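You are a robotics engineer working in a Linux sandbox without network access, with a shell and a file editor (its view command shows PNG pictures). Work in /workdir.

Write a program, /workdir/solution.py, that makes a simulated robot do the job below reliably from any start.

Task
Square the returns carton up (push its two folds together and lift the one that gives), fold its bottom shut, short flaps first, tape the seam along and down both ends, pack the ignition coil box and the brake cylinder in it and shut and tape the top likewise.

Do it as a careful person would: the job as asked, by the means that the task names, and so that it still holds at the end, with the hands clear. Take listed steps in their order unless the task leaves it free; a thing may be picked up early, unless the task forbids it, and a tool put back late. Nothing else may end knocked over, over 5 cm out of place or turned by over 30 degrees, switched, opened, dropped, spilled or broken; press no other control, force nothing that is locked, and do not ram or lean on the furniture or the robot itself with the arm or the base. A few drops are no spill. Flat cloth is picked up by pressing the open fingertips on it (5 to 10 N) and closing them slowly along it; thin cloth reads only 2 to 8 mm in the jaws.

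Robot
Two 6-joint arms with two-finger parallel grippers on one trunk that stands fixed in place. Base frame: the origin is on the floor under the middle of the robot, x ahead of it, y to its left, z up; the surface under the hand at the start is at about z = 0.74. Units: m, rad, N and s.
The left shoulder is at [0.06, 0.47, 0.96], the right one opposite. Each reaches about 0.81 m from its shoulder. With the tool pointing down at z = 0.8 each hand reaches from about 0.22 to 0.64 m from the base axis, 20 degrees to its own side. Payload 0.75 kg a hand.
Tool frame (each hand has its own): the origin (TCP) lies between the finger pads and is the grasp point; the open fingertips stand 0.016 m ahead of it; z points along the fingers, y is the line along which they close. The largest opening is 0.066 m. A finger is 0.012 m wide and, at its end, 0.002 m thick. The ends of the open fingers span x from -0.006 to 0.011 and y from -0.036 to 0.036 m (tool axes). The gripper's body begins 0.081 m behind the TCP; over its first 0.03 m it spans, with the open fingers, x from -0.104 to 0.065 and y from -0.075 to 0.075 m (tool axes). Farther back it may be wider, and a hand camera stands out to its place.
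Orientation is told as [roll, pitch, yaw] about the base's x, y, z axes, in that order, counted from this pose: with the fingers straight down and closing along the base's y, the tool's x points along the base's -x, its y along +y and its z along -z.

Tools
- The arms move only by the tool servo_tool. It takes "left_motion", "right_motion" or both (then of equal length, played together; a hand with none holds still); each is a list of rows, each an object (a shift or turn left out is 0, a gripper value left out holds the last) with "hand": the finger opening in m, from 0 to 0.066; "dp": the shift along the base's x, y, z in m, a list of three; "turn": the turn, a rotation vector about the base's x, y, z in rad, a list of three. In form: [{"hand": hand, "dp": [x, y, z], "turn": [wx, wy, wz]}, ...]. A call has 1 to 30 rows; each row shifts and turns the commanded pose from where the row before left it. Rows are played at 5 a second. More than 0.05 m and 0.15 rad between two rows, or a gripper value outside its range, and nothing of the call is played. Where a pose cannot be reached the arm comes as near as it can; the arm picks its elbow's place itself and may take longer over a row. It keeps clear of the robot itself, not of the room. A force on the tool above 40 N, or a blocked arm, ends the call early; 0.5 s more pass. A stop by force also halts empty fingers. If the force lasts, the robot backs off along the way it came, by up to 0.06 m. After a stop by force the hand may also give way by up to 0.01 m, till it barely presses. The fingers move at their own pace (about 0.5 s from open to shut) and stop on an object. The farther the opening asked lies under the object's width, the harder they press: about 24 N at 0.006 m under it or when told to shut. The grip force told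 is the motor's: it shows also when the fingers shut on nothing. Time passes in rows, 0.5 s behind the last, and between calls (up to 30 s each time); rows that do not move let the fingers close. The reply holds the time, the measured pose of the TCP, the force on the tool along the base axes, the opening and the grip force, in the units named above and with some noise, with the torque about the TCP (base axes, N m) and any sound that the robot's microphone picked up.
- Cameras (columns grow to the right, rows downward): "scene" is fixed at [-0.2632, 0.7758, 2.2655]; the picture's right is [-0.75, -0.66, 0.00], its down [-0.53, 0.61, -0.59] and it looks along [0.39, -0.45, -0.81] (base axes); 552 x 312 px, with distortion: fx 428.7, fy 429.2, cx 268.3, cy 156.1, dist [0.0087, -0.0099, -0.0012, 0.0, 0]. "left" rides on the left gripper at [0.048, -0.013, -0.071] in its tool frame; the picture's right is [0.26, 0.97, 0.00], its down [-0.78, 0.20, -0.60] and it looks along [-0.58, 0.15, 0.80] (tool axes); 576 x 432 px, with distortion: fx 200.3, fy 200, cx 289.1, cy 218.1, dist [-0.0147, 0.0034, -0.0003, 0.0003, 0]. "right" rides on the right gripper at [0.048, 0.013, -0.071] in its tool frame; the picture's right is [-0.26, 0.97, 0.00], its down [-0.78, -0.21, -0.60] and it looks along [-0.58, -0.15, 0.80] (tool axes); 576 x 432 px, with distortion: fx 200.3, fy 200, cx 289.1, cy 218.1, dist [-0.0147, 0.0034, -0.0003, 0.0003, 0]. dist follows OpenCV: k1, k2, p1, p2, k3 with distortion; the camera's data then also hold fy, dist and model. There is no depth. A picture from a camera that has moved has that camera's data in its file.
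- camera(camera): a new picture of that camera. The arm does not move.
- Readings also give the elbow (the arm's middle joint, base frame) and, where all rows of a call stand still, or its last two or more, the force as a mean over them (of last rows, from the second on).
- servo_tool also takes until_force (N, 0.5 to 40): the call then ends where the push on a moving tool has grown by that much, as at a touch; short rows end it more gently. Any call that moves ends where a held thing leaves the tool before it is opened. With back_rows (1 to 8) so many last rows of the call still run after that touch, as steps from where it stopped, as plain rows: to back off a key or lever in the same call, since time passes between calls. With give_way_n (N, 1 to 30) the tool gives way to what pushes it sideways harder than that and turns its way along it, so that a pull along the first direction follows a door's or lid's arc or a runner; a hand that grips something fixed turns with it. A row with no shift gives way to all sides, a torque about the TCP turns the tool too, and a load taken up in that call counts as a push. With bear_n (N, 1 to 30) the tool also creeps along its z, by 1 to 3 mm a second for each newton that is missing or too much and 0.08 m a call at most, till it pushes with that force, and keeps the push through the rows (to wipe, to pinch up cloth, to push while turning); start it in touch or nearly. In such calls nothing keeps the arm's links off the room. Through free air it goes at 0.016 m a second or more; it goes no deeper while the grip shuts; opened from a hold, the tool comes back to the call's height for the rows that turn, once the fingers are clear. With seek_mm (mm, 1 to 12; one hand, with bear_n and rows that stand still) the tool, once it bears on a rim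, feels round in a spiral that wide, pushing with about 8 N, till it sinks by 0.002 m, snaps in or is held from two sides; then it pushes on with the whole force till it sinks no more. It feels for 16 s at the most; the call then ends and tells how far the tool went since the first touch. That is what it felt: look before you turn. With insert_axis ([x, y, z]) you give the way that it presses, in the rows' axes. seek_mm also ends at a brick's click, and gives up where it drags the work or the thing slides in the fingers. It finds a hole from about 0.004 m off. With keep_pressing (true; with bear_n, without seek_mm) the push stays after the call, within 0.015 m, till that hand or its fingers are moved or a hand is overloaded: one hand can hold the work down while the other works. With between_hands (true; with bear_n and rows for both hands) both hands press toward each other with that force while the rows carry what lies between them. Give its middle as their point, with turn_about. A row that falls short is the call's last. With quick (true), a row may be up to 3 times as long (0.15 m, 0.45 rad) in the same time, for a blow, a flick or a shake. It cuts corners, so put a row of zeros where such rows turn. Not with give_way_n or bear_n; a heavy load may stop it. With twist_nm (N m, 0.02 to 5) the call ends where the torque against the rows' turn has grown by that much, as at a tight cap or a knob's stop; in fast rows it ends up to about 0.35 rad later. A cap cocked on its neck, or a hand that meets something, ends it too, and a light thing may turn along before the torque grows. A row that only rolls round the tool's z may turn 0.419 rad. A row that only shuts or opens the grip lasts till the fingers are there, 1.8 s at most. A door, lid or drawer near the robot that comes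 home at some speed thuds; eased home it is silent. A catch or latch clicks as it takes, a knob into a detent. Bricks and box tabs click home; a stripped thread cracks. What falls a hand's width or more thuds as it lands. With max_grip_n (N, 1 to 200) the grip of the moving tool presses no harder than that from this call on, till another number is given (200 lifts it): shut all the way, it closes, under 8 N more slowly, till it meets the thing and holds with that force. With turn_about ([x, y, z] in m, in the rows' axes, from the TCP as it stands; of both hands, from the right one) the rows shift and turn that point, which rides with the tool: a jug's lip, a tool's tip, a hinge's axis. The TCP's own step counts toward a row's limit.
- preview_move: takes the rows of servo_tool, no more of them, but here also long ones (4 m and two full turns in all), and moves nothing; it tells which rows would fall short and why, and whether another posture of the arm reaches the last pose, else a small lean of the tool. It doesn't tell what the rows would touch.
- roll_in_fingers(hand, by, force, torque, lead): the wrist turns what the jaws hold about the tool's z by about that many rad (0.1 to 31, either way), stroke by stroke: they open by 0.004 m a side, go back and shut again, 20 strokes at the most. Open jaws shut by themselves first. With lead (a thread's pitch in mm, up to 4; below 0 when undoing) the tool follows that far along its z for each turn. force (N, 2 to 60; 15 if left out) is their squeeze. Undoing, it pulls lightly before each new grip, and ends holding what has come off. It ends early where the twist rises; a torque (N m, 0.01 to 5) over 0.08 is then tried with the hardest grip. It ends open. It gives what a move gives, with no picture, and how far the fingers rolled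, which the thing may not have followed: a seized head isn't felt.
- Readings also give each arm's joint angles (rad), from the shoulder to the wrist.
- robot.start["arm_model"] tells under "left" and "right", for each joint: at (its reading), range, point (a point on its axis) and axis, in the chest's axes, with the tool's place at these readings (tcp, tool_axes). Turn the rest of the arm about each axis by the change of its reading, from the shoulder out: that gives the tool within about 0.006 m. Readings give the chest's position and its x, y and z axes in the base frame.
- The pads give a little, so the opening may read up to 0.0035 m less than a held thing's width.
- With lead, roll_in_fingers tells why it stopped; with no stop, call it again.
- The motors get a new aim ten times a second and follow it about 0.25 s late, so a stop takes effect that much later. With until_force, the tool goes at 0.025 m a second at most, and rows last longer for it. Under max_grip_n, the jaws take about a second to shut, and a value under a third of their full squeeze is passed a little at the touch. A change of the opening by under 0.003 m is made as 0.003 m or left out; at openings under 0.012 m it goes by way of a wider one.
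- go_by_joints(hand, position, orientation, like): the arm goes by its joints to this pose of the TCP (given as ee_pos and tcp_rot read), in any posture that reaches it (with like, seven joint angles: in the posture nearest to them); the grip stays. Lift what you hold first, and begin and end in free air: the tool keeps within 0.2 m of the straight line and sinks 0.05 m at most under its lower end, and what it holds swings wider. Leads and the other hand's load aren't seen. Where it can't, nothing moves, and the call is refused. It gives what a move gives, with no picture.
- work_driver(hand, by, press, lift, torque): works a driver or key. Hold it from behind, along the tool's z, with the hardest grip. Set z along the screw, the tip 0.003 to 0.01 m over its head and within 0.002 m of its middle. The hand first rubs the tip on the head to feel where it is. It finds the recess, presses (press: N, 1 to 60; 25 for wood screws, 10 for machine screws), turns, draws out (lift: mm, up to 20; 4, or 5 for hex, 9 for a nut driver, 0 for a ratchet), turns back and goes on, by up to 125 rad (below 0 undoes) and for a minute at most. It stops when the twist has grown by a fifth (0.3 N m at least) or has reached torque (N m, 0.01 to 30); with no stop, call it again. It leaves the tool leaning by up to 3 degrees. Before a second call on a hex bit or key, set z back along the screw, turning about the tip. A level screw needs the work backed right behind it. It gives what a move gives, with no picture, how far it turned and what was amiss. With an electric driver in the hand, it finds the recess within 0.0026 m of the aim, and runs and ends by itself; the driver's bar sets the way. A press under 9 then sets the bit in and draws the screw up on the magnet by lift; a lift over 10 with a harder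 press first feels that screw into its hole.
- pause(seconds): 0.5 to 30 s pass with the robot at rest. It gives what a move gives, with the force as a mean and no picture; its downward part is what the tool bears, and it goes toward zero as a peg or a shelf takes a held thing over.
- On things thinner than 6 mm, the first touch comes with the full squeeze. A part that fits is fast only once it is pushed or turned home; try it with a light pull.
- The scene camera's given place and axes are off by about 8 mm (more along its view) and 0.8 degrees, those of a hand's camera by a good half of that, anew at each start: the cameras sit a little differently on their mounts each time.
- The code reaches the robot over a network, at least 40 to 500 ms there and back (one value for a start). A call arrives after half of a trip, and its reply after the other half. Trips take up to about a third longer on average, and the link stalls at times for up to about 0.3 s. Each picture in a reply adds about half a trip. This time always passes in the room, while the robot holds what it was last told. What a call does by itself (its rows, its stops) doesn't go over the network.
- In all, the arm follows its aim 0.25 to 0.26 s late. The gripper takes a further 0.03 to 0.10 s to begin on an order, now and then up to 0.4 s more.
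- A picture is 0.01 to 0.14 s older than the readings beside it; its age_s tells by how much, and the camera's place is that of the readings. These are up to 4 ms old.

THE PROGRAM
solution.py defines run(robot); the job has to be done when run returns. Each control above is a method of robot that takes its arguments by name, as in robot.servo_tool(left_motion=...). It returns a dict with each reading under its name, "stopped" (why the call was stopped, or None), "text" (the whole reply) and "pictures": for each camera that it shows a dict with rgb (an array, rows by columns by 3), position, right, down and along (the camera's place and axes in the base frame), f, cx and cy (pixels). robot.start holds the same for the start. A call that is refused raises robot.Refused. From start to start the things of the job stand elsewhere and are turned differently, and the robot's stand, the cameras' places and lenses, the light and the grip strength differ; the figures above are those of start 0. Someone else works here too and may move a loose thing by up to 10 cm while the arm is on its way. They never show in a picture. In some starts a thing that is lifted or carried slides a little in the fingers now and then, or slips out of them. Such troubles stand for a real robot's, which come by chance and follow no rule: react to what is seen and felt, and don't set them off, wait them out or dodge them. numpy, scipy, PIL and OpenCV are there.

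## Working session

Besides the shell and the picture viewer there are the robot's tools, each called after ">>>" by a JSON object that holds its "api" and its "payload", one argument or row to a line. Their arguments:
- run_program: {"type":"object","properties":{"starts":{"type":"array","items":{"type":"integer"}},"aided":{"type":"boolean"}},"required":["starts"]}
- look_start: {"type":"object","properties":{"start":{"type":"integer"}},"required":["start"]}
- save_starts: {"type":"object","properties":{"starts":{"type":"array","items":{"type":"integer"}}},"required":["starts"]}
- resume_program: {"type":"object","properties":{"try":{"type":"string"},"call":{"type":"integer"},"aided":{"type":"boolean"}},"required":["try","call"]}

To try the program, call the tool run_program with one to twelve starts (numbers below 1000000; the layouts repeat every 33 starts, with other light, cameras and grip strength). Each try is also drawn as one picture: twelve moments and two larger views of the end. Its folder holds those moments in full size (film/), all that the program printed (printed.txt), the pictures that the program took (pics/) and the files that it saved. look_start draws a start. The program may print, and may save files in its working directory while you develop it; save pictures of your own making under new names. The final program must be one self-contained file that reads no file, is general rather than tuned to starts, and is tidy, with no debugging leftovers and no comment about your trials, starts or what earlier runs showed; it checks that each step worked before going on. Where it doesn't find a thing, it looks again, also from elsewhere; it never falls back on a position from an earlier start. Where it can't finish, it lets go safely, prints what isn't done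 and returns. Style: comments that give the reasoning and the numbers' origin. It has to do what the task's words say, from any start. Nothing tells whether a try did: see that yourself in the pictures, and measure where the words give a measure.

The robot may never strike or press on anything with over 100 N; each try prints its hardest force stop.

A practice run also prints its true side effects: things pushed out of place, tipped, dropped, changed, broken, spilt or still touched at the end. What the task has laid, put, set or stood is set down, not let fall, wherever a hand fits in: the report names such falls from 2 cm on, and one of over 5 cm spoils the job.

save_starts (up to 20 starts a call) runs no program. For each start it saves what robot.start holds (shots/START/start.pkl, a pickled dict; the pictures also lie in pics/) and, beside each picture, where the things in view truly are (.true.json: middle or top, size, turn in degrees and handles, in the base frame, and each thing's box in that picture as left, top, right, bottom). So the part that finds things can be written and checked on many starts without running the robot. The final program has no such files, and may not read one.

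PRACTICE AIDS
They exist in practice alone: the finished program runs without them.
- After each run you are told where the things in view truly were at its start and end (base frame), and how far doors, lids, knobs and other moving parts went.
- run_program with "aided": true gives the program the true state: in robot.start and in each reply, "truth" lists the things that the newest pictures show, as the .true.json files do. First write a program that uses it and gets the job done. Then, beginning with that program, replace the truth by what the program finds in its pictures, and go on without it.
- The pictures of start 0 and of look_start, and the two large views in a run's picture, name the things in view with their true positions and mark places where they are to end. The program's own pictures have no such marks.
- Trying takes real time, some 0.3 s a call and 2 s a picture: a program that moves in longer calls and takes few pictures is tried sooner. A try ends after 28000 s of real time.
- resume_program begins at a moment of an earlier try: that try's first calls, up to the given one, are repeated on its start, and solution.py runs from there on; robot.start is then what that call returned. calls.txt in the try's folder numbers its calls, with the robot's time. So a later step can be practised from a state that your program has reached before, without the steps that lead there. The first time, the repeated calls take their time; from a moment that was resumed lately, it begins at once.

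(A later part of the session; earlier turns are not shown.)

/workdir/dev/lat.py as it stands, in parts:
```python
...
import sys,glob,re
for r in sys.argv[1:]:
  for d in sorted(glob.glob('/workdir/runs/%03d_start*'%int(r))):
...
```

```bash
cd /workdir; sed -n 1,110p src/p3_things.py
```

```text
# ---------------------------------------------------------------------------------------------- the other things

CELL = .005


def green(view):
    return np.minimum((-.16 - view.red) / .08, (view.yellow + .05) / .1)


def glossy(view, gain):
    """Tape and handle are glossy, so bright and pale pixels do not speak against them."""
    glare = (view.light > np.median(view.light[view.light > 3.5]) + .1) & (view.red > -.12)
    return np.maximum(gain, glare - 1.)


def red(view):
    return glossy(view, np.minimum((view.red - .4) / .15, (.55 - view.yellow) / .15))


def orange(view):
    return glossy(view, np.minimum(view.red / .2, (view.yellow - .55) / .2))


def blue(view):
    return (-.15 - view.yellow) / .15


def grey(view):
    return np.minimum(-np.maximum(green(view), blue(view)), (.4 - view.red - view.yellow) / .1)


def rounded(low, high, radius):
    """Points round a box with rounded edges."""
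    ball = [unit(V(*d)) for d in itertools.product((-1, 0, 1), repeat=3) if any(d)]
    return (corners(block(V(*low) + radius, V(*high) - radius))[:, None] + radius * np.array(ball)).reshape(-1, 3)


def cylinder(start, end, radius):
    R = frame(V(*end) - start, V(.1, .2, .3))
    return np.array([V(*p) + radius * R @ heading(a, 0) for p in (start, end) for a in range(0, 360, 15)])


def placed(pose, solids):
    return [(pose[0] + points @ pose[1].T, colour) for points, colour in solids]


def on_table(x, y, yaw, height=0.):
    return V(x, y, TABLE + height), about(Z, yaw)


class Thing:
    """Lies at its spot (x, y, yaw) in a rest: how high the frame of its solids is over the table, by how many
    degrees that frame's x points upward, and how far it is rolled about its x."""

    def __init__(self, name, solids, rest=(0, 0, 0)):
        self.name, self.solids, self.spot, self.rest = name, solids, None, rest
        self.colours = list(dict.fromkeys(colour for _, colour in solids if colour))
        points = np.vstack([points for points, _ in solids])
        self.bounds = block(points.min(0), points.max(0))

    def pose(self, spot=None):
        (p, R), (_, rise, roll) = on_table(*(self.spot if spot is None else spot), self.rest[0]), self.rest
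        return p, R @ about(Y, -rise) @ about(X, roll)

    def box(self, spot=None):
        return *chain(self.pose(spot), self.bounds[:2]), self.bounds[2]

    def plan(self, yaw):
        """Which of its coloured solids is uppermost in each cell of the table's map round it, counted from 1."""
        shape, solids = np.zeros((81, 81), np.uint8), placed(self.pose((0, 0, yaw)), self.solids)
        for i, (points, colour) in sorted(enumerate(solids, 1), key=lambda entry: entry[1][0][:, 2].mean()):
            if colour:
                cv2.fillConvexPoly(shape, cv2.convexHull(np.int32(points[:, 1::-1] / CELL + 40.5)), i)
        return shape

    def locate(self, views, near, span, table, others=(), rests=None):
        """Finds it within span of that spot: roughly in plans of where the views agree on each solid's colour at
        its height, then in the four views that show it largest. Gives how well its colours show, from -1 to 1."""
        def solids(spot):
            return placed(self.pose(spot), self.solids)

        gains = {colour: [view.gains(colour, 1, others) for view in views] for colour in self.colours}
        outside, found = (abs(table.points[..., :2] - near[:2]) > span[:2]).any(-1), []
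        for self.rest in rests or [self.rest]:
            yaws = near[2] + np.arange(-span[2], span[2] + 1, 10)
            shapes, scores = [self.plan(yaw) for yaw in yaws], -1e6 * outside
            for i, (points, colour) in enumerate(solids(near), 1):
                if (shapes[0] == i).any():
                    level = table.points + Z * (points[:, 2].mean() - TABLE)
                    votes = np.array([view.at(gain, level) for view, gain in zip(views, gains[colour])])
                    plan = np.where(table.top, votes.sum(0) / (abs(votes).sum(0) + 1), -.3)
                    scores = scores + [cv2.filter2D(plan, -1, np.float32(shape == i)) for shape in shapes]
            k, i, j = np.unravel_index(scores.argmax(), scores.shape)
            spot = V(*table.points[i, j, :2], yaws[k])
            sizes = [abs(Match([view], self.colours, 4, others).covered(solids(spot))).sum() for view in views]
            match = Match([views[i] for i in np.argsort(sizes)[-4:]], self.colours, 1, others)
            spot, _ = match.best(solids, spot, V(.008, .008, 10), V(.008, .008, 10))
            parts = [match.covered([(points, c if c is colour else None) for points, c in solids(spot)])
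                     for colour in self.colours]
            shares = [g.sum() / (abs(g).sum() + 200) for g in parts]
            if table.top[table.index(outline_points(self.box(spot)))].mean() > .25:  # the floor is grey too
                found.append((np.hstack(parts).sum(), np.median(shares), self.rest, spot))
        _, quality, self.rest, self.spot = max(found, default=(0, -1, self.rest, near))
        return quality


# The shapes are measured in pictures. The tape gun's frame: x along the handle to the front, y toward the roll, z
# along the roll's axis, away from the side plate on which the gun lies.
```

```bash
cd /workdir/dev; sed -e "s/print(d\[-7:\].*/print(d[-7:],' '.join('%s\/%s'%(x[3],x[4]) for x in rows[k-7:k]),end=' | ' if (n:=n+1)%2 else '\\\\n')/" -e 's/^for r in sys/n=0\nfor r in sys/' lat.py > lat2.py; python3 lat2.py 104 101 | cut -c1-150
```

```text
start27 134/-25 135/-6 134/-4 127/15 112/21 96/18 94/16 | start27 140/-23 138/-7 138/-3 128/15 111/21 93/17 94/17
start29 136/-9 136/-6 135/10 128/20 127/20 137/4 103/17 | start29 138/-24 138/-7 138/-3 132/12 119/19 101/18 100/16
start29 139/-27 141/-10 140/-9 135/11 120/18 106/17 105/17 | start29 143/-27 141/-9 143/-7 137/10 128/17 107/17 107/17
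start31 138/-27 140/-7 137/-7 131/11 117/20 102/16 101/16 | start32 137/-28 139/-8 139/-5 131/13 119/20 103/17 100/16
start32 139/-26 139/-11 141/-7 131/12 117/19 102/16 101/15 | start33 137/-28 136/-7 135/-2 127/16 114/23 99/19 96/15
start33 138/-24 138/-7 138/-4 125/15 113/20 97/16 97/15 | start34 135/-25 136/-8 135/-6 128/13 115/21 99/16 99/16
start34 139/-27 139/-11 138/-7 130/13 115/18 99/17 98/17 | start35 136/-26 136/-7 136/-3 127/14 113/20 96/17 96/16
start35 139/-22 140/-7 142/-4 126/15 108/21 94/17 95/15 | start36 137/-22 137/-5 137/-3 130/16 126/24 97/18 94/16
start36 135/-24 135/-6 135/-5 127/14 112/21 95/17 96/14 | start36 139/-26 137/-7 140/-5 128/14 115/19 100/16 98/16
start37 139/-27 139/-8 139/-5 130/12 118/20 101/17 98/15 | start37 140/-26 141/-9 141/-7 130/12 117/19 99/16 99/16
start39 137/-24 138/-5 137/-4 125/14 112/20 99/19 97/13 | start39 136/-27 137/-10 137/-8 129/12 114/17 99/17 99/16
start49 139/-24 139/-8 138/-3 131/14 119/22 102/18 98/13 | start49 143/-26 141/-9 143/-6 134/13 120/19 104/18 104/17
start55 136/-24 135/-8 136/-6 126/13 111/19 94/16 94/16 | start25 138/-25 139/-7 138/-4 132/13 121/19 104/16 103/16
start25 140/-27 139/-9 139/-6 137/12 121/20 104/16 105/15 | start27 134/-23 134/-4 134/-1 128/16 111/23 97/18 96/16
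start28 137/-28 136/-7 137/-4 124/15 109/21 94/16 92/15 | start28 136/-22 138/-5 135/-2 122/16 109/22 92/19 90/15
start29 137/-27 137/-9 138/-6 132/13 118/20 103/17 102/17 | start29 137/-21 137/-5 139/-2 132/16 117/23 102/19 101/18
start31 141/-21 140/-8 140/-6 131/13 117/20 102/18 102/15 | start32 136/-28 136/-6 137/-5 132/13 119/22 101/18 99/17
start44 139/-23 137/-6 137/-5 127/14 113/21 97/17 97/17 | start44 137/-22 136/-7 137/-4 127/13 114/20 95/15 96/15
_start5 136/-23 136/-7 135/-4 123/16 110/22 94/18 93/16 | _start5 138/-23 138/-9 137/-5 127/14 111/20 95/17 97/16
start59 135/-29 133/-11 135/-9 127/9 114/17 100/14 98/14 | start59 138/-25 138/-5 137/-1 127/15 112/23 96/19 96/16
start59 137/-23 138/-7 139/-5 129/14 115/20 96/17 99/16 | 
```

```bash
cd /workdir; cat src/p5_tube.py
```

```text
# ---------------------------------------------------------------------------------------------- the carton's tube

def tip_at(origin, point, R):
    """The tool's pose with the end of its fingers at this point and these axes, both told in a thing's frame."""
    p, F = origin
    return backed((p + F @ point, F @ R), TIP)


def end_holds(middle, yaw, turned=0, lean=0, out=0., up=Z):
    """Both hands' poses on the carton's end walls. Their cameras point away from 'up', which turns with it, but for
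    10 degrees that keep the wrists off their stops."""
    origin = middle, about(Z, yaw) @ about(Y, turned)
    return {h: tip_at(origin, .022 * up + Y * side * (LONG / 2 + BOARD + out),
                      about(Y, 10) @ about(X, side * lean) @ frame(-Y * side, -up)) for h, side in SIDE.items()}


class Tube(Workplace):

    def see_carton(self, *options):
        """Keeps the option that best fits two pictures, or more from elsewhere if it does not fit well."""
        hands = [h for h in SIDE if h not in self.holding]
        target, views = self.carton.pose()[0] + Z * .04, []
        for turned, elevation, distance, span in ((50, 46, .34, (.05, .05, 0)), (95, 38, .36, (.1, .1, 20)),
                                                  (15, 65, .45, (.2, .2, 60))):
            ways = [(h, 180 - turned * SIDE[h]) for h in hands] + [(LEFT, 125 - turned)] * (len(hands) == 1)
            views += [self.look(h, target, azimuth, elevation, distance) for h, azimuth in ways]
            match, tried = Match(views, [cardboard], 4, DECK * (not self.carton.standing)), copy.deepcopy(options or [self.carton])
            scores = [option.search(match, span) for option in tried]
            fits = [(*tried[i].fit(views), i) for i in np.argsort(scores)[-3:] if scores[i] >= max(scores) - 300]
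            hits, misses, i = max(fits, key=lambda fit: fit[0] - fit[1])
            best = tried[i]
            LOG('  see_carton', round(hits / (hits + misses + 1e-6), 2), hits, [int(f[0] - f[1]) for f in fits])
            if hits > max(40, 1.5 * misses):
                self.carton = best
                self.model()
                self.park(*hands)
                return best
        raise Trouble('the carton is not found')

    def stands_at(self, spot, within):
        """A degree of yaw counts as 2 mm."""
        return norm((self.carton.state[[0, 1, 3]] - spot) * V(1, 1, .002)) < within

    def in_carton(self, spot):
        p, R = self.carton.pose()
        return self.carton.standing and (abs((spot[:2] - p[:2]) @ R[:2, :2]) < V(SHORT, LONG) / 2).all()

    def flat_spot(self):
        """Where to square the carton: 0.345 m ahead lets its flaps rise clear of the deck, and 0.175 m to the
        right leaves the left side of the table to the parts. It is shifted where the leaflet or the gun is near."""
        room, plate = stack([PLATFORM, self.things['leaflet'], self.things[self.gun.name]]), self.things['plate']
        beside = stack([(*plate[:2], plate[2] + V(-.01, 0, .1)), self.things[self.gun.name]])
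        outline = V(*itertools.product((-.136, .136), np.linspace(-.205, .205, 11), [0]))
        rising = V((-.136, -.205, .06), (-.136, .27, .06))  # the flaps' corners where they swing past the deck

        def score(spot):
            p, R = on_table(*spot)
            gaps = [box_distance(p + outline @ R.T, beside).min(), box_distance(p + rising @ R.T, room).min()]
            for h, side in SIDE.items():
                q = self.arm[h].joints(tip_at((p, R), Y * side * .217, frame(heading(-90 * side, -50), -X)))
                gaps.append(-1 if q is None else self.gap(h, q, 0, room))
            return min(*gaps, .02) - norm((spot - V(.345, -.175, 0)) * V(.2, .05, .0003))

        spots = itertools.product((.335, .34, .345), np.arange(-.235, .01, .02), range(-12, 13, 2))
        return max(map(np.array, spots), key=score)

    def drag_way(self, h, y, goal):
        """The poses of open fingertips over the flat carton, this far from its middle, here and at the goal. They
        keep as near its centre line as the deck and the reach allow; None where they do not."""
        gap = self.clearance(h, OPEN, carton=False)
        for ahead, lean in itertools.product((0, .04, -.04, .08, -.08), (0, 15)):
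            way = []
            for spot in (self.carton.state[[0, 1, 3]], goal):
                point = chain(on_table(*spot), (V(ahead, y, .014), DOWN))[0]
                outward = unit((point - self.arm[h].shoulder) * V(1, 1, 0))
                way.append(backed((point, about(np.cross(outward, Z), lean) @ frame(-Z, -outward)), TIP))
            if all(self.arm[h].spare(pose) > .01 and gap(self.arm[h].joints(pose)) > .012
                   for pose in (*way, shifted(way[0], Z * .05))):
                return way

    def drag_flat(self, goal):
        """Slides the flat carton under the fingertips, which grip it better than the table does (0.55 times the
        load). Only two hands can turn it; where the left one does not reach, the right one brings it nearer."""
        ways = {h: self.drag_way(h, .16 * side, goal) for h, side in SIDE.items()}
        if None in ways.values():
            goal = np.r_[goal[:2], self.carton.state[3]]
            ways = {RIGHT: self.drag_way(RIGHT, 0, goal)}
        if None in ways.values():
            raise Trouble('the flat carton cannot be reached')
        for h, (start, _) in ways.items():
            self.travel(h, shifted(start, Z * (.045 + SHORT * math.sin(rad(self.carton.state[4])))), OPEN)
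        self.to({h: shifted(start, Z * .006) for h, (start, _) in ways.items()}, .008)
        self.touch(ways, reach=.02)
        self.press({h: 5 * unit(end[0] - start[0]) - 10 * Z for h, (start, end) in ways.items()})
        self.to({h: (V(*end[0][:2], self.aim[h][0][2]), end[1]) for h, (_, end) in ways.items()}, .01)
        self.press({h: -3 * Z for h in ways})
        self.by({h: Z * .1 for h in ways}, .015, free=True)
        self.carton.state[[0, 1, 3]] = goal

    def folds(self):
        """A frame on the table at the lying carton's left fold, and where in it the right fold is at an angle."""
        p, R = self.carton.pose()
        origin = V(*p[:2], TABLE) + R @ Y * (LONG + SHORT * math.cos(rad(self.carton.state[4]))) / 2, R
        return origin, lambda angle: V(0, -LONG - SHORT * math.cos(rad(angle)), BOARD + SHORT * math.sin(rad(angle)))

    def set_fold(self, origin, angle):
        self.carton.state[:2] = (origin[0] - origin[1] @ Y * (LONG + SHORT * math.cos(rad(angle))) / 2)[:2]
        self.carton.state[4] = angle

    def fingertips_down(self, origin, places, slope=50):
        """Sets shut fingertips on the table just outside these places; gives their poses moved in to the places."""
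        poses = {h: tip_at(origin, place, frame(heading(-90 * SIDE[h], -slope), -X)) for h, place in places.items()}
        out = {h: SIDE[h] * origin[1][:, 1] for h in places}
        for h in places:
            self.travel(h, shifted(poses[h], .012 * out[h] + .04 * Z), 0)
        self.to({h: shifted(poses[h], .008 * out[h] + .006 * Z) for h in places}, .006)
        self.touch(places)
        return {h: (V(*poses[h][0][:2], self.aim[h][0][2]), poses[h][1]) for h in places}

    def open_flat(self, height=.0084, force=22):
        """Pushes the two folds together and lifts the right one, which gives. The push has a lever of only
        3.5 mm on the creases, so it must go into the lower board on the left and the upper one on the right."""
        origin, fold = self.folds()
        R = origin[1]
        poses = self.fingertips_down(origin, {LEFT: Y * .003, RIGHT: Y * (fold(2)[1] - .003)})

        def lifted(angle):
            return shifted(poses[RIGHT], Z * height + R @ (fold(angle) - fold(2)))

        self.to({LEFT: shifted(poses[LEFT], R @ V(0, .004, .001)), RIGHT: shifted(lifted(2), -.004 * R[:, 1])}, .003,
                free=True)
        self.settle([RIGHT])
        for angle, push in ((2, 3), (2, 10), (3, force), (12, force), (25, .6 * force), (40, 6), (55, 4), (70, 3), (85, 3)):
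            self.to({LEFT: poses[LEFT], RIGHT: lifted(angle)}, .006, push={h: -push * SIDE[h] * R[:, 1] for h in SIDE})
        self.hold([RIGHT], 20)
        self.through({RIGHT: [shifted(lifted(a), -.004 * Z) for a in (70, 55, 40, 28)]}, .008, push={RIGHT: 0 * Z})
        self.by({h: R @ V(0, .04 * SIDE[h], .01) for h in SIDE}, .01, free=True)
        self.by({h: Z * .08 for h in SIDE}, free=True)
        self.set_fold(origin, 25)

    def overfold(self):
        """The creases spring back by about 45 degrees, so the tube is folded on to its stop at 135. The right
        hand's open jaws straddle the right fold. Up to upright the lower fingertip pushes the wall. Then the left
        hand has to make way, and only the table's friction (0.55 times the load) bears the creases. So the upper
        fingertip presses on the top and drags it, while the lower one swings clear: together they would wedge."""
        origin, fold = self.folds()
        R, start = origin[1], self.carton.state[4]

        def straddle(angle, back=0., up=0.):
            slope = np.interp(angle, (90, 96, 135), (45, 60, 82))
            middle = fold(angle) + V(0, .043, BOARD + up) - OPEN / 2 * heading(90, 90 - slope)
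            return backed(tip_at(origin, middle, frame(heading(90, -slope), -X)), back)

        stop = self.fingertips_down(origin, {LEFT: Y * .005}, 44)[LEFT]
        self.to({LEFT: shifted(stop, Z * .001)}, .003)
        self.travel(RIGHT, straddle(start, .07), OPEN)
        self.to({RIGHT: straddle(start, .01)}, .01, free=True)
        self.through({RIGHT: [straddle(a, .002, .006) for a in np.linspace(start, 90, 7)]}, .008, push={RIGHT: 4 * R[:, 1]})
        while self.arm[RIGHT].spare(straddle(135)) < .01 and origin[0][1] > .1:  # both hands slide it into reach
            origin = shifted(origin, -.02 * R[:, 1])
            self.by({h: -.02 * R[:, 1] for h in SIDE}, .005)
        self.to({RIGHT: straddle(90)}, .002, push={RIGHT: 5 * R[:, 1] - 8 * Z})
        self.to({RIGHT: straddle(96)}, .004, push={RIGHT: 4 * R[:, 1] - 17 * Z})
        self.hold([RIGHT], 15)
        self.by({LEFT: R @ Y * .015}, .003)
        self.through({LEFT: [shifted(self.aim[LEFT], R @ V(0, y, z)) for y, z in ((.03, .03), (.13, .14))]}, .02, free=True)
        self.through({RIGHT: [straddle(a) for a in (105, 115, 125, 135)]}, .006, push={RIGHT: 3 * R[:, 1] - 14 * Z})
        self.hold([RIGHT], 25)
        self.through({RIGHT: [straddle(a) for a in (125, 115, 105, 97)]}, .006, push={RIGHT: -3 * Z})
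        self.to({RIGHT: straddle(88, .01)}, .004, free=True)
        self.to({RIGHT: straddle(88, .08)}, .015, free=True)
        self.set_fold(origin, 88)

    def carry(self, spot, angle=0):
        """Takes the carton between both hands by its end walls, turns it by the angle about its long axis (at 90
        the side that faces the robot goes up) and stands it on the spot. The left hand is open and the right one shut,
        since three points always bear where four may not; the left fingertips lie 66 mm apart, so their friction
        turns the carton. Near the table the hands lean, by less than the 15 degrees up to which the tips grip."""
        c = self.carton
        p, flip = c.pose()[0], abs(angle) == 180
        new = Carton(*spot, True, c.state[4], *c.state[5:].reshape(2, 4)[::-1 if angle else 1])
        goal, hands = new.pose()[0], functools.partial(end_holds, up=-Z if flip else Z)

        def squeeze(yaw):
            return {h: -12 * side * heading(yaw + 90, 0) for h, side in SIDE.items()}

        yaw, high = c.state[3], TABLE + .2 if angle else p[2] + .006
        lean = (20, -12) if flip else (12, 0) if angle else (12, 12)
        for h, pose in hands(p + Z * .01, yaw, 0, lean[0], .04).items():
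            self.travel(h, pose, OPEN * (h == LEFT))
        self.to(hands(p - Z * .005, yaw, 0, lean[0], .008), .01, free=True)
        self.to(hands(p, yaw, 0, lean[0]), .002, push=squeeze(yaw))
        if (self.lag(RIGHT) - self.lag(LEFT)) @ heading(yaw + 90, 0) > .018:
            raise Trouble('the carton is not between the hands')
        self.to(hands(V(*p[:2], high), yaw, 0, 0 if angle else 12), .012)
        for share in np.linspace(0, 1, 4)[1:]:
            now = yaw + share * (spot[2] - yaw)
            self.to(hands(V(*(p + share * (goal - p))[:2], high), now, share * angle, 0 if angle else 12), .015,
                    push=squeeze(now))
        self.to(hands(goal + Z * (.015 if angle else .005), spot[2], angle, lean[1]), .01)
        self.to(hands(goal - Z * .004, spot[2], angle, lean[1]), .003)
        self.to(hands(goal, spot[2], angle, lean[1], .01), .003, free=True)
        self.to(hands(goal + Z * .02, spot[2], angle, lean[1], .05), .015, free=True)
        self.carton = new
```

```bash
cd /workdir; cat src/p2_eye.py
```

```text
# ---------------------------------------------------------------------------------------------- pictures

TABLE = .74
TABLE_TOP = block((-1, -2, 0), (2, 2, TABLE))
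PLATFORM = block((-.4, -.56, .78), (.185, .56, .85))  # the robot's own deck overhangs the table
DECK = [PLATFORM, *(block((0, y - .06, .85), (.12, y + .06, 1)) for y in (.47, -.47))]  # with the arms' feet


def colour_cast(hues):
    """How far the table's hue, the commonest one near green, lies from that in neutral light."""
    neutral = found = V(-.3, .18)
    for radius in (.2, .15, .12, .12):
        near = hues[norm(hues - found, axis=1) < radius]
        found = np.median(near, 0) if len(near) else found
    return found - neutral


class View:
    """A picture with its lens. Its pose is the camera's place and its axes right, down, along."""

    def __init__(self, picture, cast=None):
        self.rgb = picture['rgb']
        self.size = V(*self.rgb.shape[1::-1])
        self.pose = V(*picture['position']), np.column_stack([picture[k] for k in ('right', 'down', 'along')])
        self.focus, self.centre = V(picture['f'], picture.get('fy', picture['f'])), V(picture['cx'], picture['cy'])
        self.distortion = V(*picture.get('dist', [0] * 5))
        self.hidden = []  # boxes that stand in the way
        # Ratios of the colours do not change with the brightness. Without the camera's cast, log(red / green) and
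        # log(green / blue) are -0.3 and 0.18 on the table, 0.2 and 0.36 on cardboard and 0.5 and 1.1 on tape.
        r, g, b = np.log(cv2.GaussianBlur(self.rgb.astype(np.float32), (0, 0), .8) + 4).transpose(2, 0, 1)
        hues, self.light = np.stack([r - g, g - b], -1), (r + g + b) / 3
        self.cast = colour_cast(hues[self.light > 3.5]) if cast is None else cast
        self.red, self.yellow = np.float32(hues - self.cast).transpose(2, 0, 1)
        self.card = np.clip((self.red + .3) / .5, 0, 1) * np.clip((self.red + self.yellow + .05) / .5, 0, 1)

    def pixels(self, points, pose=None):
        p, R = pose or self.pose
        d = (points - p) @ R
        x, y = (d[..., i] / np.maximum(d[..., 2], 1e-3) for i in (0, 1))
        k1, k2, p1, p2, k3 = self.distortion
        r = np.minimum(x * x + y * y, 5)
        gain = 1 + r * (k1 + r * (k2 + r * k3))
        bent = [x * gain + 2 * p1 * x * y + p2 * r, y * gain + 2 * p2 * x * y + p1 * r]
        return np.stack(bent, -1) * self.focus + self.centre

    def rays(self, uv, pose=None):
        flat = cv2.undistortPoints(((uv - self.centre) / self.focus).reshape(-1, 1, 2), np.eye(3), self.distortion)
        d = np.c_[flat[:, 0], np.ones(len(uv))] @ (pose or self.pose)[1].T
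        return d / norm(d, axis=1, keepdims=True)

    def shows(self, uv, margin=5):
        return ((uv > margin) & (uv < self.size - 1 - margin)).all(-1)

    def paint(self, solids, shrink):
        """A picture, shrunk by that much, of convex solids (points, number), with the nearer ones on top."""
        picture, (eye, R) = np.zeros((self.size[::-1] // shrink).astype(int), np.uint8), self.pose
        for points, number in sorted(solids, key=lambda solid: -norm(solid[0].mean(0) - eye)):
            if ((points - eye) @ R[:, 2]).max() > .01:
                uv = np.clip((self.pixels(points) + .5) / shrink - .5, -2000, 2000)
                cv2.fillConvexPoly(picture, cv2.convexHull(np.int32(uv * 8)), number, shift=3)
        return picture

    def gains(self, colour, shrink, others=()):
        """From 1 where the picture has this colour to -1 where not; 0 where something may stand in the way."""
        image = cv2.resize(np.clip(colour(self), -1, 1), np.int32(self.size // shrink), interpolation=cv2.INTER_AREA)
        return image * (self.paint([(corners(box), 1) for box in [*self.hidden, *others]], shrink) == 0)

    def at(self, image, points):
        """What an image of this view's size holds where the points show; 0 outside it."""
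        uv = self.pixels(points)
        return sample(image, uv) * self.shows(uv)


class Match:
    """Scores solids (points, colour) by the pixels of their colours that they cover in the views."""

    def __init__(self, views, colours, shrink, others=()):
        self.views, self.shrink, self.numbers = views, shrink, {c: i + 2 for i, c in enumerate(colours)}
        self.gains = [[view.gains(colour, shrink, others) for colour in colours] for view in views]

    def covered(self, solids):
        solids = [(points, self.numbers.get(colour, 1)) for points, colour in solids]
        pictures = [view.paint(solids, self.shrink) for view in self.views]
        return np.concatenate([gain[picture == i + 2] for picture, gains in zip(pictures, self.gains)
                               for i, gain in enumerate(gains)])

    def best(self, solids, x, steps, span=0):
        """The x for which solids(x) score most, and that score: first on a grid within span, then by simplex."""
        def loss(k):
            return -self.covered(solids(x + steps * k)).sum()

        k = V(*min(itertools.product(*(np.arange(-n, n + 1) for n in np.floor(span / steps + 1e-6))), key=loss))
        for size in (.5, -.25):
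            simplex = k + size * np.eye(len(x) + 1, len(x))
            k = minimize(loss, k, method='Nelder-Mead', options=dict(initial_simplex=simplex, xatol=.03, fatol=1e9)).x
        return x + steps * k, -loss(k)


def sample(image, uv):
    return map_coordinates(image, [uv[..., 1], uv[..., 0]], order=1, mode='nearest')


def cast(origin, rays, boxes):
    """How far each ray goes till it meets one of the boxes, and that face's outward normal."""
    middle, axes, half = boxes
    start, d = np.einsum('bi,bij->bj', origin - middle, axes), np.einsum('ni,bij->nbj', rays, axes) + 1e-9
    enter = -start / d - half / abs(d)
    t = enter.max(2)
    t = np.where((t < (-start / d + half / abs(d)).min(2)) & (t > 0), t, np.inf)
    i, box = np.arange(len(rays)), t.argmin(1)
    axis = enter[i, box].argmax(1)
    return t[i, box], -axes[box, :, axis] * np.sign(d[i, box, axis])[:, None]


def edge_points(halves):
    """Points every 11 mm along the boxes' long edges: the box, the place in shares of its half sizes, the axis."""
    return stack([(box, np.roll([t, a, b], axis), axis) for box, half in enumerate(halves)
                  for axis in np.flatnonzero(half > .011)
                  for t in np.linspace(-1, 1, 2 * int(half[axis] / .0055) + 1)[1::2]
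                  for a in (1, -1) for b in (1, -1)])


def located(boxes, points, chosen):
    box, share = points[0][chosen], points[1][chosen]
    return boxes[0][box] + np.einsum('nij,nj->ni', boxes[1][box], share * boxes[2][box])


def outline(view, pose, boxes, points):
    """The edge points that should show, their outward normals in the picture, and whether the room is behind
    them (else it is a board that faces another way)."""
    (box, share, axis), eye = points, pose[0]
    i = np.arange(len(box))
    P, R = located(boxes, points, i), boxes[1][box]
    one, other = (R[i, :, (axis + k) % 3] * share[i, (axis + k) % 3, None] for k in (1, 2))
    uv = view.pixels(P, pose)
    rim = ((eye - P) * one).sum(1) * ((eye - P) * other).sum(1) < 0
    k = np.flatnonzero(rim & view.shows(uv) & ((P - eye) @ pose[1][:, 2] > .03))
    if not len(k):
        return k, np.zeros((0, 2)), np.zeros(0, bool)
    P, uv = P[k], uv[k]
    normal = (view.pixels(P + 1e-3 * R[k, :, axis[k]], pose) - uv)[:, ::-1] * V(1, -1)
    normal *= np.sign(((view.pixels(P + 1e-4 * (one + other)[k], pose) - uv) * normal).sum(1))[:, None]
    normal /= norm(normal, axis=1, keepdims=True) + 1e-12
    depth = norm(P - eye, axis=1)
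    within, beside, beyond = (cast(eye, view.rays(uv + step * normal, pose), boxes) for step in (-4, 1, 4))
    free = np.isinf(beside[0]) & np.isinf(beyond[0])
    crease = np.isfinite(within[0] + beside[0] + beyond[0]) & ((within[1] * beyond[1]).sum(1) < .8)
    keep = (free | crease) & (cast(eye, (P - eye) / depth[:, None], boxes)[0] > depth - .0015)
    for step in (-5, 5):
        keep &= cast(eye, view.rays(uv + step * normal, pose), stack(view.hidden + DECK))[0] > depth + .03
    return k[keep], normal[keep], free[keep]


def find_edges(view, uv, normal, free, reach):
    """How far out along each normal the edge really lies, and how well it shows (0: not at all). Against the
    room the cardboard's colour ends there; against another board the brightness changes."""
    steps = np.arange(-reach - 3., reach + 4)
    line, aside = uv[:, None] + steps[:, None] * normal[:, None], V(-1, 1) * normal[:, None, ::-1]
    card, light = (sum(sample(image, line + k * aside) for k in (-2, 0, 2)) / 3 for image in (view.card, view.light))
    fall = (card[:, :-6] + card[:, 1:-5] + 2 * card[:, 2:-4] - 2 * card[:, 4:-2] - card[:, 5:-1] - card[:, 6:]) / 4
    change = 4 * abs(light[:, 2:-4] - light[:, 4:-2]) * (np.minimum(card[:, :-6], card[:, 6:]) > .5)
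    score, steps = np.where(free[:, None], fall, np.minimum(change, .5 + .1 * change)), steps[3:-3]
    i, j = np.arange(len(uv)), np.clip((score * (1 - .3 * (steps / reach) ** 2)).argmax(1), 1, len(steps) - 2)
    before, peak, after = score[i, j - 1], score[i, j], score[i, j + 1]
    found = (peak >= np.maximum(before, after)) & (peak > .18)
    fine = found * .5 * (before - after) / np.minimum(before - 2 * peak + after, -1e-6)
    return steps[j] + fine, found * np.minimum(2 * peak, 1) * np.where(free, 1, .5)


def track(views, scene, guess, spread, reaches):
    """Fits scene(x) -> (boxes, the views' poses) to the edges in the views, looking for them within fewer pixels
    each round. The guess counts as right to within spread. Gives x, and for each view whether each point
    of the outline against the room was found within 1.5 pixels."""
    x, points = guess.copy(), edge_points(scene(guess)[0][2])

    def misses(x):
        boxes, poses = scene(x)
        return [((view.pixels(located(boxes, points, k), pose) - uv) * normal).sum(1)
                for view, pose, (k, normal, uv, _, _) in zip(views, poses, edges)]

    for reach in reaches:
        (boxes, poses), edges = scene(x), []
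        for view, pose in zip(views, poses):
            k, normal, free = outline(view, pose, boxes, points)
            uv = view.pixels(located(boxes, points, k), pose)
            offset, weight = find_edges(view, uv, normal, free, reach)
            edges.append((k, normal, uv + offset[:, None] * normal, weight * (free | (reach <= 6)), free))
        weight, miss, step = np.concatenate([e[3] for e in edges]), np.concatenate(misses(x)), 0 * x
        J = np.column_stack([(np.concatenate(misses(x + 1e-3 * d)) - miss) / 1e-3 for d in np.diag(spread)])
        for scale in np.geomspace(reach / 2, max(.7, reach / 8), 5):  # Geman-McClure: far misses count little
            w = weight / (1 + ((miss + J @ step) / scale) ** 2) ** 2 / (2 + scale ** 2)
            information = J.T @ (w[:, None] * J) + np.eye(len(x))
            step = -np.linalg.solve(information, J.T @ (w * miss) + (x - guess) / spread)
        x = x + step * spread
    hits = [((abs(miss) < 1.5) & (e[3] > 0))[e[4]] for miss, e in zip(misses(x), edges)]
    TRACE(views, scene(x), points, edges, misses(x))
    return x, hits


# ---------------------------------------------------------------------------------------------- the carton

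# Inside length and width, thickness of the board, length of a flap, half the height of a wall; and how far
# the hinges of the long and the short flaps lie from the middle.
LONG, SHORT, BOARD, FLAP, HALF = .24, .17, .004, .085, .0505
HINGE = (.051, .047)
FAR, R_END, NEAR, L_END = range(4)  # the walls of the standing carton; lying, the first is on the table


def cardboard(view):
    return 4 * view.card - 2.4


class Carton:
    """Four walls on a parallelogram, and a flap on both ends of each. The state is x, y, z of the middle, yaw,
    the angle at the folds (90 when square) and the angles of the flaps at the lower or near end and at the upper
    or far end (0 in line with the wall, 90 shut), in m and degrees."""

    def __init__(self, x, y, yaw, standing=False, fold=2., lower=0, upper=0):
        self.standing = standing
        self.state = V(x, y, TABLE + HINGE[0] + FLAP * math.cos(rad(np.max(lower))), yaw, fold, *[0] * 8)
        self.state[5:9], self.state[9:] = lower, upper
        if np.min(lower) > 80:
            self.state[2] = TABLE + HINGE[0] + BOARD / 2

    def pose(self, state=None):
        """The middle, and axes that are the base's turned by the yaw."""
        x, y, z, yaw, fold = (self.state if state is None else state)[:5]
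        return V(x, y, z if self.standing else TABLE + BOARD + SHORT / 2 * math.sin(rad(fold))), about(Z, yaw)

    def boards(self, state=None):
        state = self.state if state is None else state
        fold, flaps = rad(state[4]), rad(state[5:]).reshape(2, 4)
        rise = SHORT / 2 * V(0, -math.cos(fold), math.sin(fold))
        corners, out = [Y * LONG / 2 - rise, -Y * LONG / 2 - rise, -Y * LONG / 2 + rise, Y * LONG / 2 + rise], []
        for i in range(4):
            a, b = corners[i], corners[(i + 1) % 4]
            half, along = norm(b - a) / 2, unit(b - a)
            normal = V(0, -along[2], along[1])
            middle = (a + b + normal * BOARD) / 2
            out.append((middle, (X, along, normal), (HALF, half, BOARD / 2)))
            for end, angle in zip((-X, X), flaps[:, i]):
                u, n = end * math.cos(angle) - normal * math.sin(angle), end * math.sin(angle) + normal * math.cos(angle)
                out.append((middle + end * HINGE[i % 2] + u * FLAP / 2, (u, along, n),
                            (FLAP / 2, half - (.001, .003)[i % 2], BOARD / 2)))
        (middle, axes, half), (p, R) = stack(out), self.pose(state)
        R = R @ about(Y, -90) if self.standing else R
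        return p + middle @ R.T, R @ axes.transpose(0, 2, 1), half

    def but(self, fold=None, short=None, long=None):
        """A copy with another angle at the folds or at the upper short or long flaps."""
        other = copy.deepcopy(self)
        for places, angle in (([4], fold), ([9 + R_END, 9 + L_END], short), ([9 + FAR, 9 + NEAR], long)):
            if angle is not None:
                other.state[places] = angle
        return other

    def search(self, match, span):
        """Moves the model, within span (m, m, degrees), to where it covers most cardboard and least else."""
        boards, p = [corners(box) for box in zip(*self.boards())], self.pose()[0]

        def solids(d):
            return [(p + V(d[0], d[1], 0) + (points - p) @ about(Z, d[2]).T, cardboard) for points in boards]

        shift, score = match.best(solids, np.zeros(3), V(.05, .05, 20), V(*span))
        self.state[[0, 1, 3]] += shift
        return score

    def fit(self, views):
        """Fits the state to the views' edges; each camera may be off by 1.5 mm and 0.003 rad. Gives how many
        points of the outline were found and how many were not."""
        def scene(x):
            errors = x[13:].reshape(-1, 6)
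            return self.boards(x[:13]), [(v.pose[0] + e[:3], turn(e[3:]) @ v.pose[1]) for v, e in zip(views, errors)]

        spread = V(.01, .01, .002, 3, 4, *[2] * 4, *[6 if self.standing else 2] * 4, *([.0015] * 3 + [.003] * 3) * len(views))
        x, hits = track(views, scene, np.r_[self.state, np.zeros(6 * len(views))], spread, (14, 10, 6, 4, 3, 3))
        self.state, hits = x[:13], np.concatenate(hits)
        return hits.sum(), (~hits).sum()
```

```bash
cd /workdir/dev; for d in ../runs/104_start* ../runs/101_start*; do awk -v d=${d: -7} '/^- lay_strip/{f=1} /^- [^l]/{f=0} f&&/see_carton/{s=$2" "$3" "$4$5$6} f&&/model/{sub(/.*\[/,"");sub(/\| true/,"");n=split($0,a,/ +/); o=o" ["s" "$5"/"$7" "$(NF-1)"]"; f=0} END{print d,o}' $d/log.txt; done | sed -e 's/b:[lr0-9,]*//g' | cut -c1-250 | head -30; grep -A3 '^- lay_strip' ../runs/104_start37/log.txt | grep -E 'model|see_c' | cut -c1-200
```

```text
start27  [0.82 126 [55,99,93] 52/54 f53,b53] [0.78 133 [73,95,95] 90/89 f91,b90] [0.88 134 [49,116,112] 53/53 f90,b90] [0.76 114 [58,78,78] 89/88 b90]
start29  [0.91 128 [71,90,115] 53/53 f54,b54] [0.9 141 [87,125,125] 82/82 f79,b79] [0.9 116 [65,103,94] 79/88 f90,b79] [0.82 139 [76,109,109] 88/90 f90,b90] [0.92 123 [72,113,107] 53/53 f90,b90] [0.76 129 [62,89,89] 91/89 f90,b90] [0.86 118 [61,95,98
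start31  [0.89 149 [85,122,131] 53/54 f54,b54] [0.83 141 [76,113,113] 89/87 f91,b90]
start32  [0.89 115 [62,101,95] 53/54 f53,b53] [0.77 98 [54,68,68] 88/90 f90,b90] [0.95 119 [69,105,113] 54/53 f90,b90] [0.7 87 [45,49,49] 86/92 f90,b90]
start33  [0.83 133 [73,106,97] 53/53 f53,b53] [0.85 163 [105,134,134] 91/89 f90,b90] [0.96 155 [82,146,148] 53/53 f90,b90] [0.74 138 [56,89,89] 89/89 f90,b90]
start34  [0.91 152 [90,135,137] 52/53 f53,b53] [0.84 143 [93,116,116] 89/89 f90,b90] [0.92 147 [80,118,134] 53/53 f90,b90] [0.78 124 [49,90,90] 90/90 f90,b90]
start35  [0.75 120 [67,80,80] 53/52 f53,b53] [0.76 141 [67,96,96] 90/89 f91,b91] [0.86 138 [40,116,114] 53/53 f90,b90] [0.74 128 [63,84,84] 90/88 b90]
start36  [0.89 150 [85,131,132] 53/53 f53,b53] [0.88 147 [84,84,127] 53/53 f54,b54] [0.77 125 [80,87,87] 82/89 f79,b79] [0.81 122 [43,94,71] 79/87 f90,b79] [0.85 140 [89,116,116] 88/87 f90,b91] [0.93 153 [74,142,132] 53/53 f90,b90] [0.93 152 [80,140,
start37  [0.9 121 [78,101,107] 53/53 f53,b54] [0.85 107 [81,88,88] 89/88 f91,b91] [0.95 110 [62,99,104] 53/53 f90,b90] [0.84 88 [71,60,60] 54/54 f90,b90] [0.85 91 [75,66,66] 54/54 f90,b90] [0.85 89 [73,65,65] 54/54 f90,b90] [0.81 104 [73,79,79] 91/89
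start39  [0.81 112 [54,76,85] 53/53 f54,b54] [0.71 115 [63,69,69] 90/88 f91,b91] [0.75 117 [61,70,77] 93/89 f91,b91] [0.81 124 [73,95,71] 93/88 f91,b91] [0.94 122 [67,114,112] 53/52 f90,b90] [0.72 111 [44,68,68] 90/89 f90,b90]
start49  [0.75 103 [49,62,69] 53/53 f53,b53] [0.79 98 [72,57,57] 54/54 f90,b90] [0.75 97 [64,63,63] 54/53 f90,b90] [0.76 100 [68,59,59] 54/53 f90,b90] [0.8 109 [69,81,81] 91/88 f90,b90] [0.92 121 [72,109,111] 53/53 b90] [0.7 88 [23,50,50] 86/88 b90]
start55  [0.81 140 [72,101,107] 53/53 f53,b53] [0.84 132 [76,107,107] 89/87 f91,b91]
start25  [0.92 145 [66,133,133] 53/53 f53,b53] [0.72 116 [53,70,70] 92/88 f90,b91] [0.9 132 [69,115,118] 53/53 f90,b90] [0.72 98 [59,48,48] 54/54 f90,b90] [0.78 120 [48,87,87] 92/88 f90,b90]
start27  [0.83 120 [83,87,95] 53/54 f53,b53] [0.78 131 [65,95,95] 91/89 f90,b90]
start28  [0.92 152 [84,139,135] 53/53 f53,b53] [0.81 124 [62,94,94] 90/86 f91,b91] [0.92 147 [46,135,134] 53/53 f90,b90] [0.82 128 [69,100,100] 91/90 f90,b90]
start29  [0.9 125 [75,107,111] 53/53 f54,b54] [0.81 142 [81,109,109] 92/88 f90,b90] [0.86 120 [59,101,100] 91/88 f90,b90]
start31  [0.9 150 [73,126,134] 52/54 f53,b53] [0.79 141 [74,103,103] 90/88 f91,b91]
start32  [0.87 110 [71,94,93] 53/53 f53,b53] [0.74 112 [56,72,72] 91/88 f90,b90]
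start44  [0.89 137 [84,116,120] 53/53 f54,b54] [0.76 128 [55,88,88] 90/88 f90,b91] [0.94 137 [67,128,122] 52/52 f90,b90] [0.69 106 [59,45,45] 54/53 f90,b90] [0.81 141 [64,108,108] 92/88 f90,b90]
start49 
_start5  [0.96 153 [78,136,147] 53/53 f53,b53] [0.77 143 [83,101,101] 91/89 f91,b91] [0.96 158 [73,151,149] 53/53 f90,b90] [0.81 150 [62,114,114] 91/90 f90,b90]
start54  [0.89 137 [74,120,119] 53/53 f53,b53] [0.79 113 [61,83,83] 86/91 f90,b91] [0.82 125 [52,90,98] 90/89 f90,b91] [0.81 116 [51,86,88] 87/90 f90,b91]
start55  [0.86 136 [70,112,114] 53/52 f53,b53] [0.92 114 [48,104,102] 53/52 f53,b53] [0.87 138 [74,117,116] 53/52 f53,b53] [0.9 144 [65,128,122] 53/52 f53,b53] [0.91 146 [64,127,131] 53/52 f53,b53]
start59  [0.9 142 [74,121,127] 53/53 f53,b53] [0.87 136 [76,107,115] 53/53 f53,b53] [0.67 111 [42,57,57] 87/88 f91,b91] [0.8 127 [68,96,88] 85/88 f91,b90] [0.82 130 [61,100,102] 86/88 f91,b90] [0.95 145 [81,130,138] 53/53 b90] [0.68 109 [53,57,57] 91
  see_carton 0.9 121 [78, 101, 107]
   model  c(335,-202,875) y9.4 W89.2 [ 0  1  1  0 53 96 53 92] | true c(330,-196,876) y9.2 W90.1 b:l94,r97,f53,b54 t:l0,r0,f1,b0
  see_carton 0.85 107 [81, 88, 88]
   model  c(335,-199,876) y9.1 W91.6 [ 1  1  1  0 89 96 88 92] | true l(312,-76,876) W89.9 b:l95,r97,f91,b91 t:l0,b2
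  see_carton 0.95 110 [62, 99, 104]
   model  c(381,-181,790) y8.7 W89.7 [92 95 87 92 53 94 53 94] | true c(375,-178,792) y9.0 W89.9 b:l90,r90,f90,b90 t:l96,r94,f54,b54
  see_carton 0.84 88 [71, 60, 60]
   model  c(379,-183,790) y9.0 W90.2 [92 95 87 92 54 94 54 94] | true c(375,-178,792) y9.0 W89.9 b:l90,f90,b90 t:l96,r95,f91,b91
  see_carton 0.85 91 [75, 66, 66]
   model  c(380,-184,790) y9.0 W90.2 [92 95 87 92 54 94 54 94] | true c(376,-180,792) y8.7 W89.9 b:l90,f90,b90 t:l96,r95,f91,b91
  see_carton 0.85 89 [73, 65, 65]
   model  c(381,-187,791) y8.9 W90.2 [92 95 87 92 54 94 54 95] | true c(376,-182,792) y8.7 W89.9 b:l90,f90,b90 t:l96,r95,f91,b91
  see_carton 0.81 104 [73, 79, 79]
   model  c(381,-187,791) y8.6 W90.7 [92 95 87 92 91 94 89 95] | true c(378,-184,792) y8.7 W89.9 b:l90,f90,b90 t:l96,r95,f91,b91
```

```bash
cd /workdir/dev; cat v.py; grep -n -E '^- lay_strip' ../runs/104_start37/log.txt; ls ../runs/104_start37 | grep fit | tr '\n' ' ' | cut -c1-1500
```

```text
# v.py run start cols scale by|from-to ... : sheet of dumped views
from env import *
run,st,cols,sc=int(sys.argv[1]),int(sys.argv[2]),int(sys.argv[3]),float(sys.argv[4]); ims=[]
for f in sorted(glob.glob('/workdir/runs/%03d_start%d/view*.pkl'%(run,st)),key=lambda f:int(f.split('view')[-1][:-4])):
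    n=int(f.split('view')[-1][:-4])
    if any(int(a.split('-')[0])<=n<=int(a.split('-')[-1]) for a in sys.argv[5:]):
        v=loadview(f); im=cv2.resize(v.rgb[:int(v.size[1]*.62),:,::-1],None,fx=sc,fy=sc,interpolation=cv2.INTER_AREA if sc<1 else cv2.INTER_CUBIC); cv2.putText(im,'%d %s'%(n,getattr(v,'hand','')),(3,14),0,.5,(0,255,255)); ims.append(im)
sheet(ims,cols)
73:- lay_strip #298 t676
80:- lay_strip #338 t767
173:- lay_strip #654 t1529
180:- lay_strip #694 t1618
185:- lay_strip #717 t1668
190:- lay_strip #740 t1717
195:- lay_strip #763 t1767
fit051_0.jpg fit051_1.jpg fit051_2.jpg fit110_0.jpg fit110_1.jpg fit127_0.jpg fit127_1.jpg fit145_0.jpg fit145_1.jpg fit172_0.jpg fit172_1.jpg fit198_0.jpg fit198_1.jpg fit204_0.jpg fit204_1.jpg fit222_0.jpg fit222_1.jpg fit228_0.jpg fit228_1.jpg fit248_0.jpg fit248_1.jpg fit271_0.jpg fit271_1.jpg fit277_0.jpg fit277_1.jpg fit295_0.jpg fit295_1.jpg fit302_0.jpg fit302_1.jpg fit343_0.jpg fit343_1.jpg fit396_0.jpg fit396_1.jpg fit422_0.jpg fit422_1.jpg fit442_0.jpg fit442_1.jpg fit450_0.jpg fit450_1.jpg fit467_0.jpg fit467_1.jpg fit473_0.jpg fit473_1.jpg fit515_0.jpg fit515_1.jpg fit526_0.jpg fit526_1.jpg fit571_0.jpg fit571_1.jpg fit582_0.jpg fit582_1.jpg fit602_0.jpg fit602_1.jpg fit626_0.jpg fit626_1.jpg fit632_0.jpg fit632_1.jpg fit651_0.jpg fit651_1.jpg fit658_0.jpg fit658_1.jpg fit699_0.jpg fit699_1.jpg fit722_0.jpg fit722_1.jpg fit745_0.jpg fit745_1.jpg fit768_0.jpg fit768_1.jpg fit821_0.jpg fit821_1.jpg 
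```

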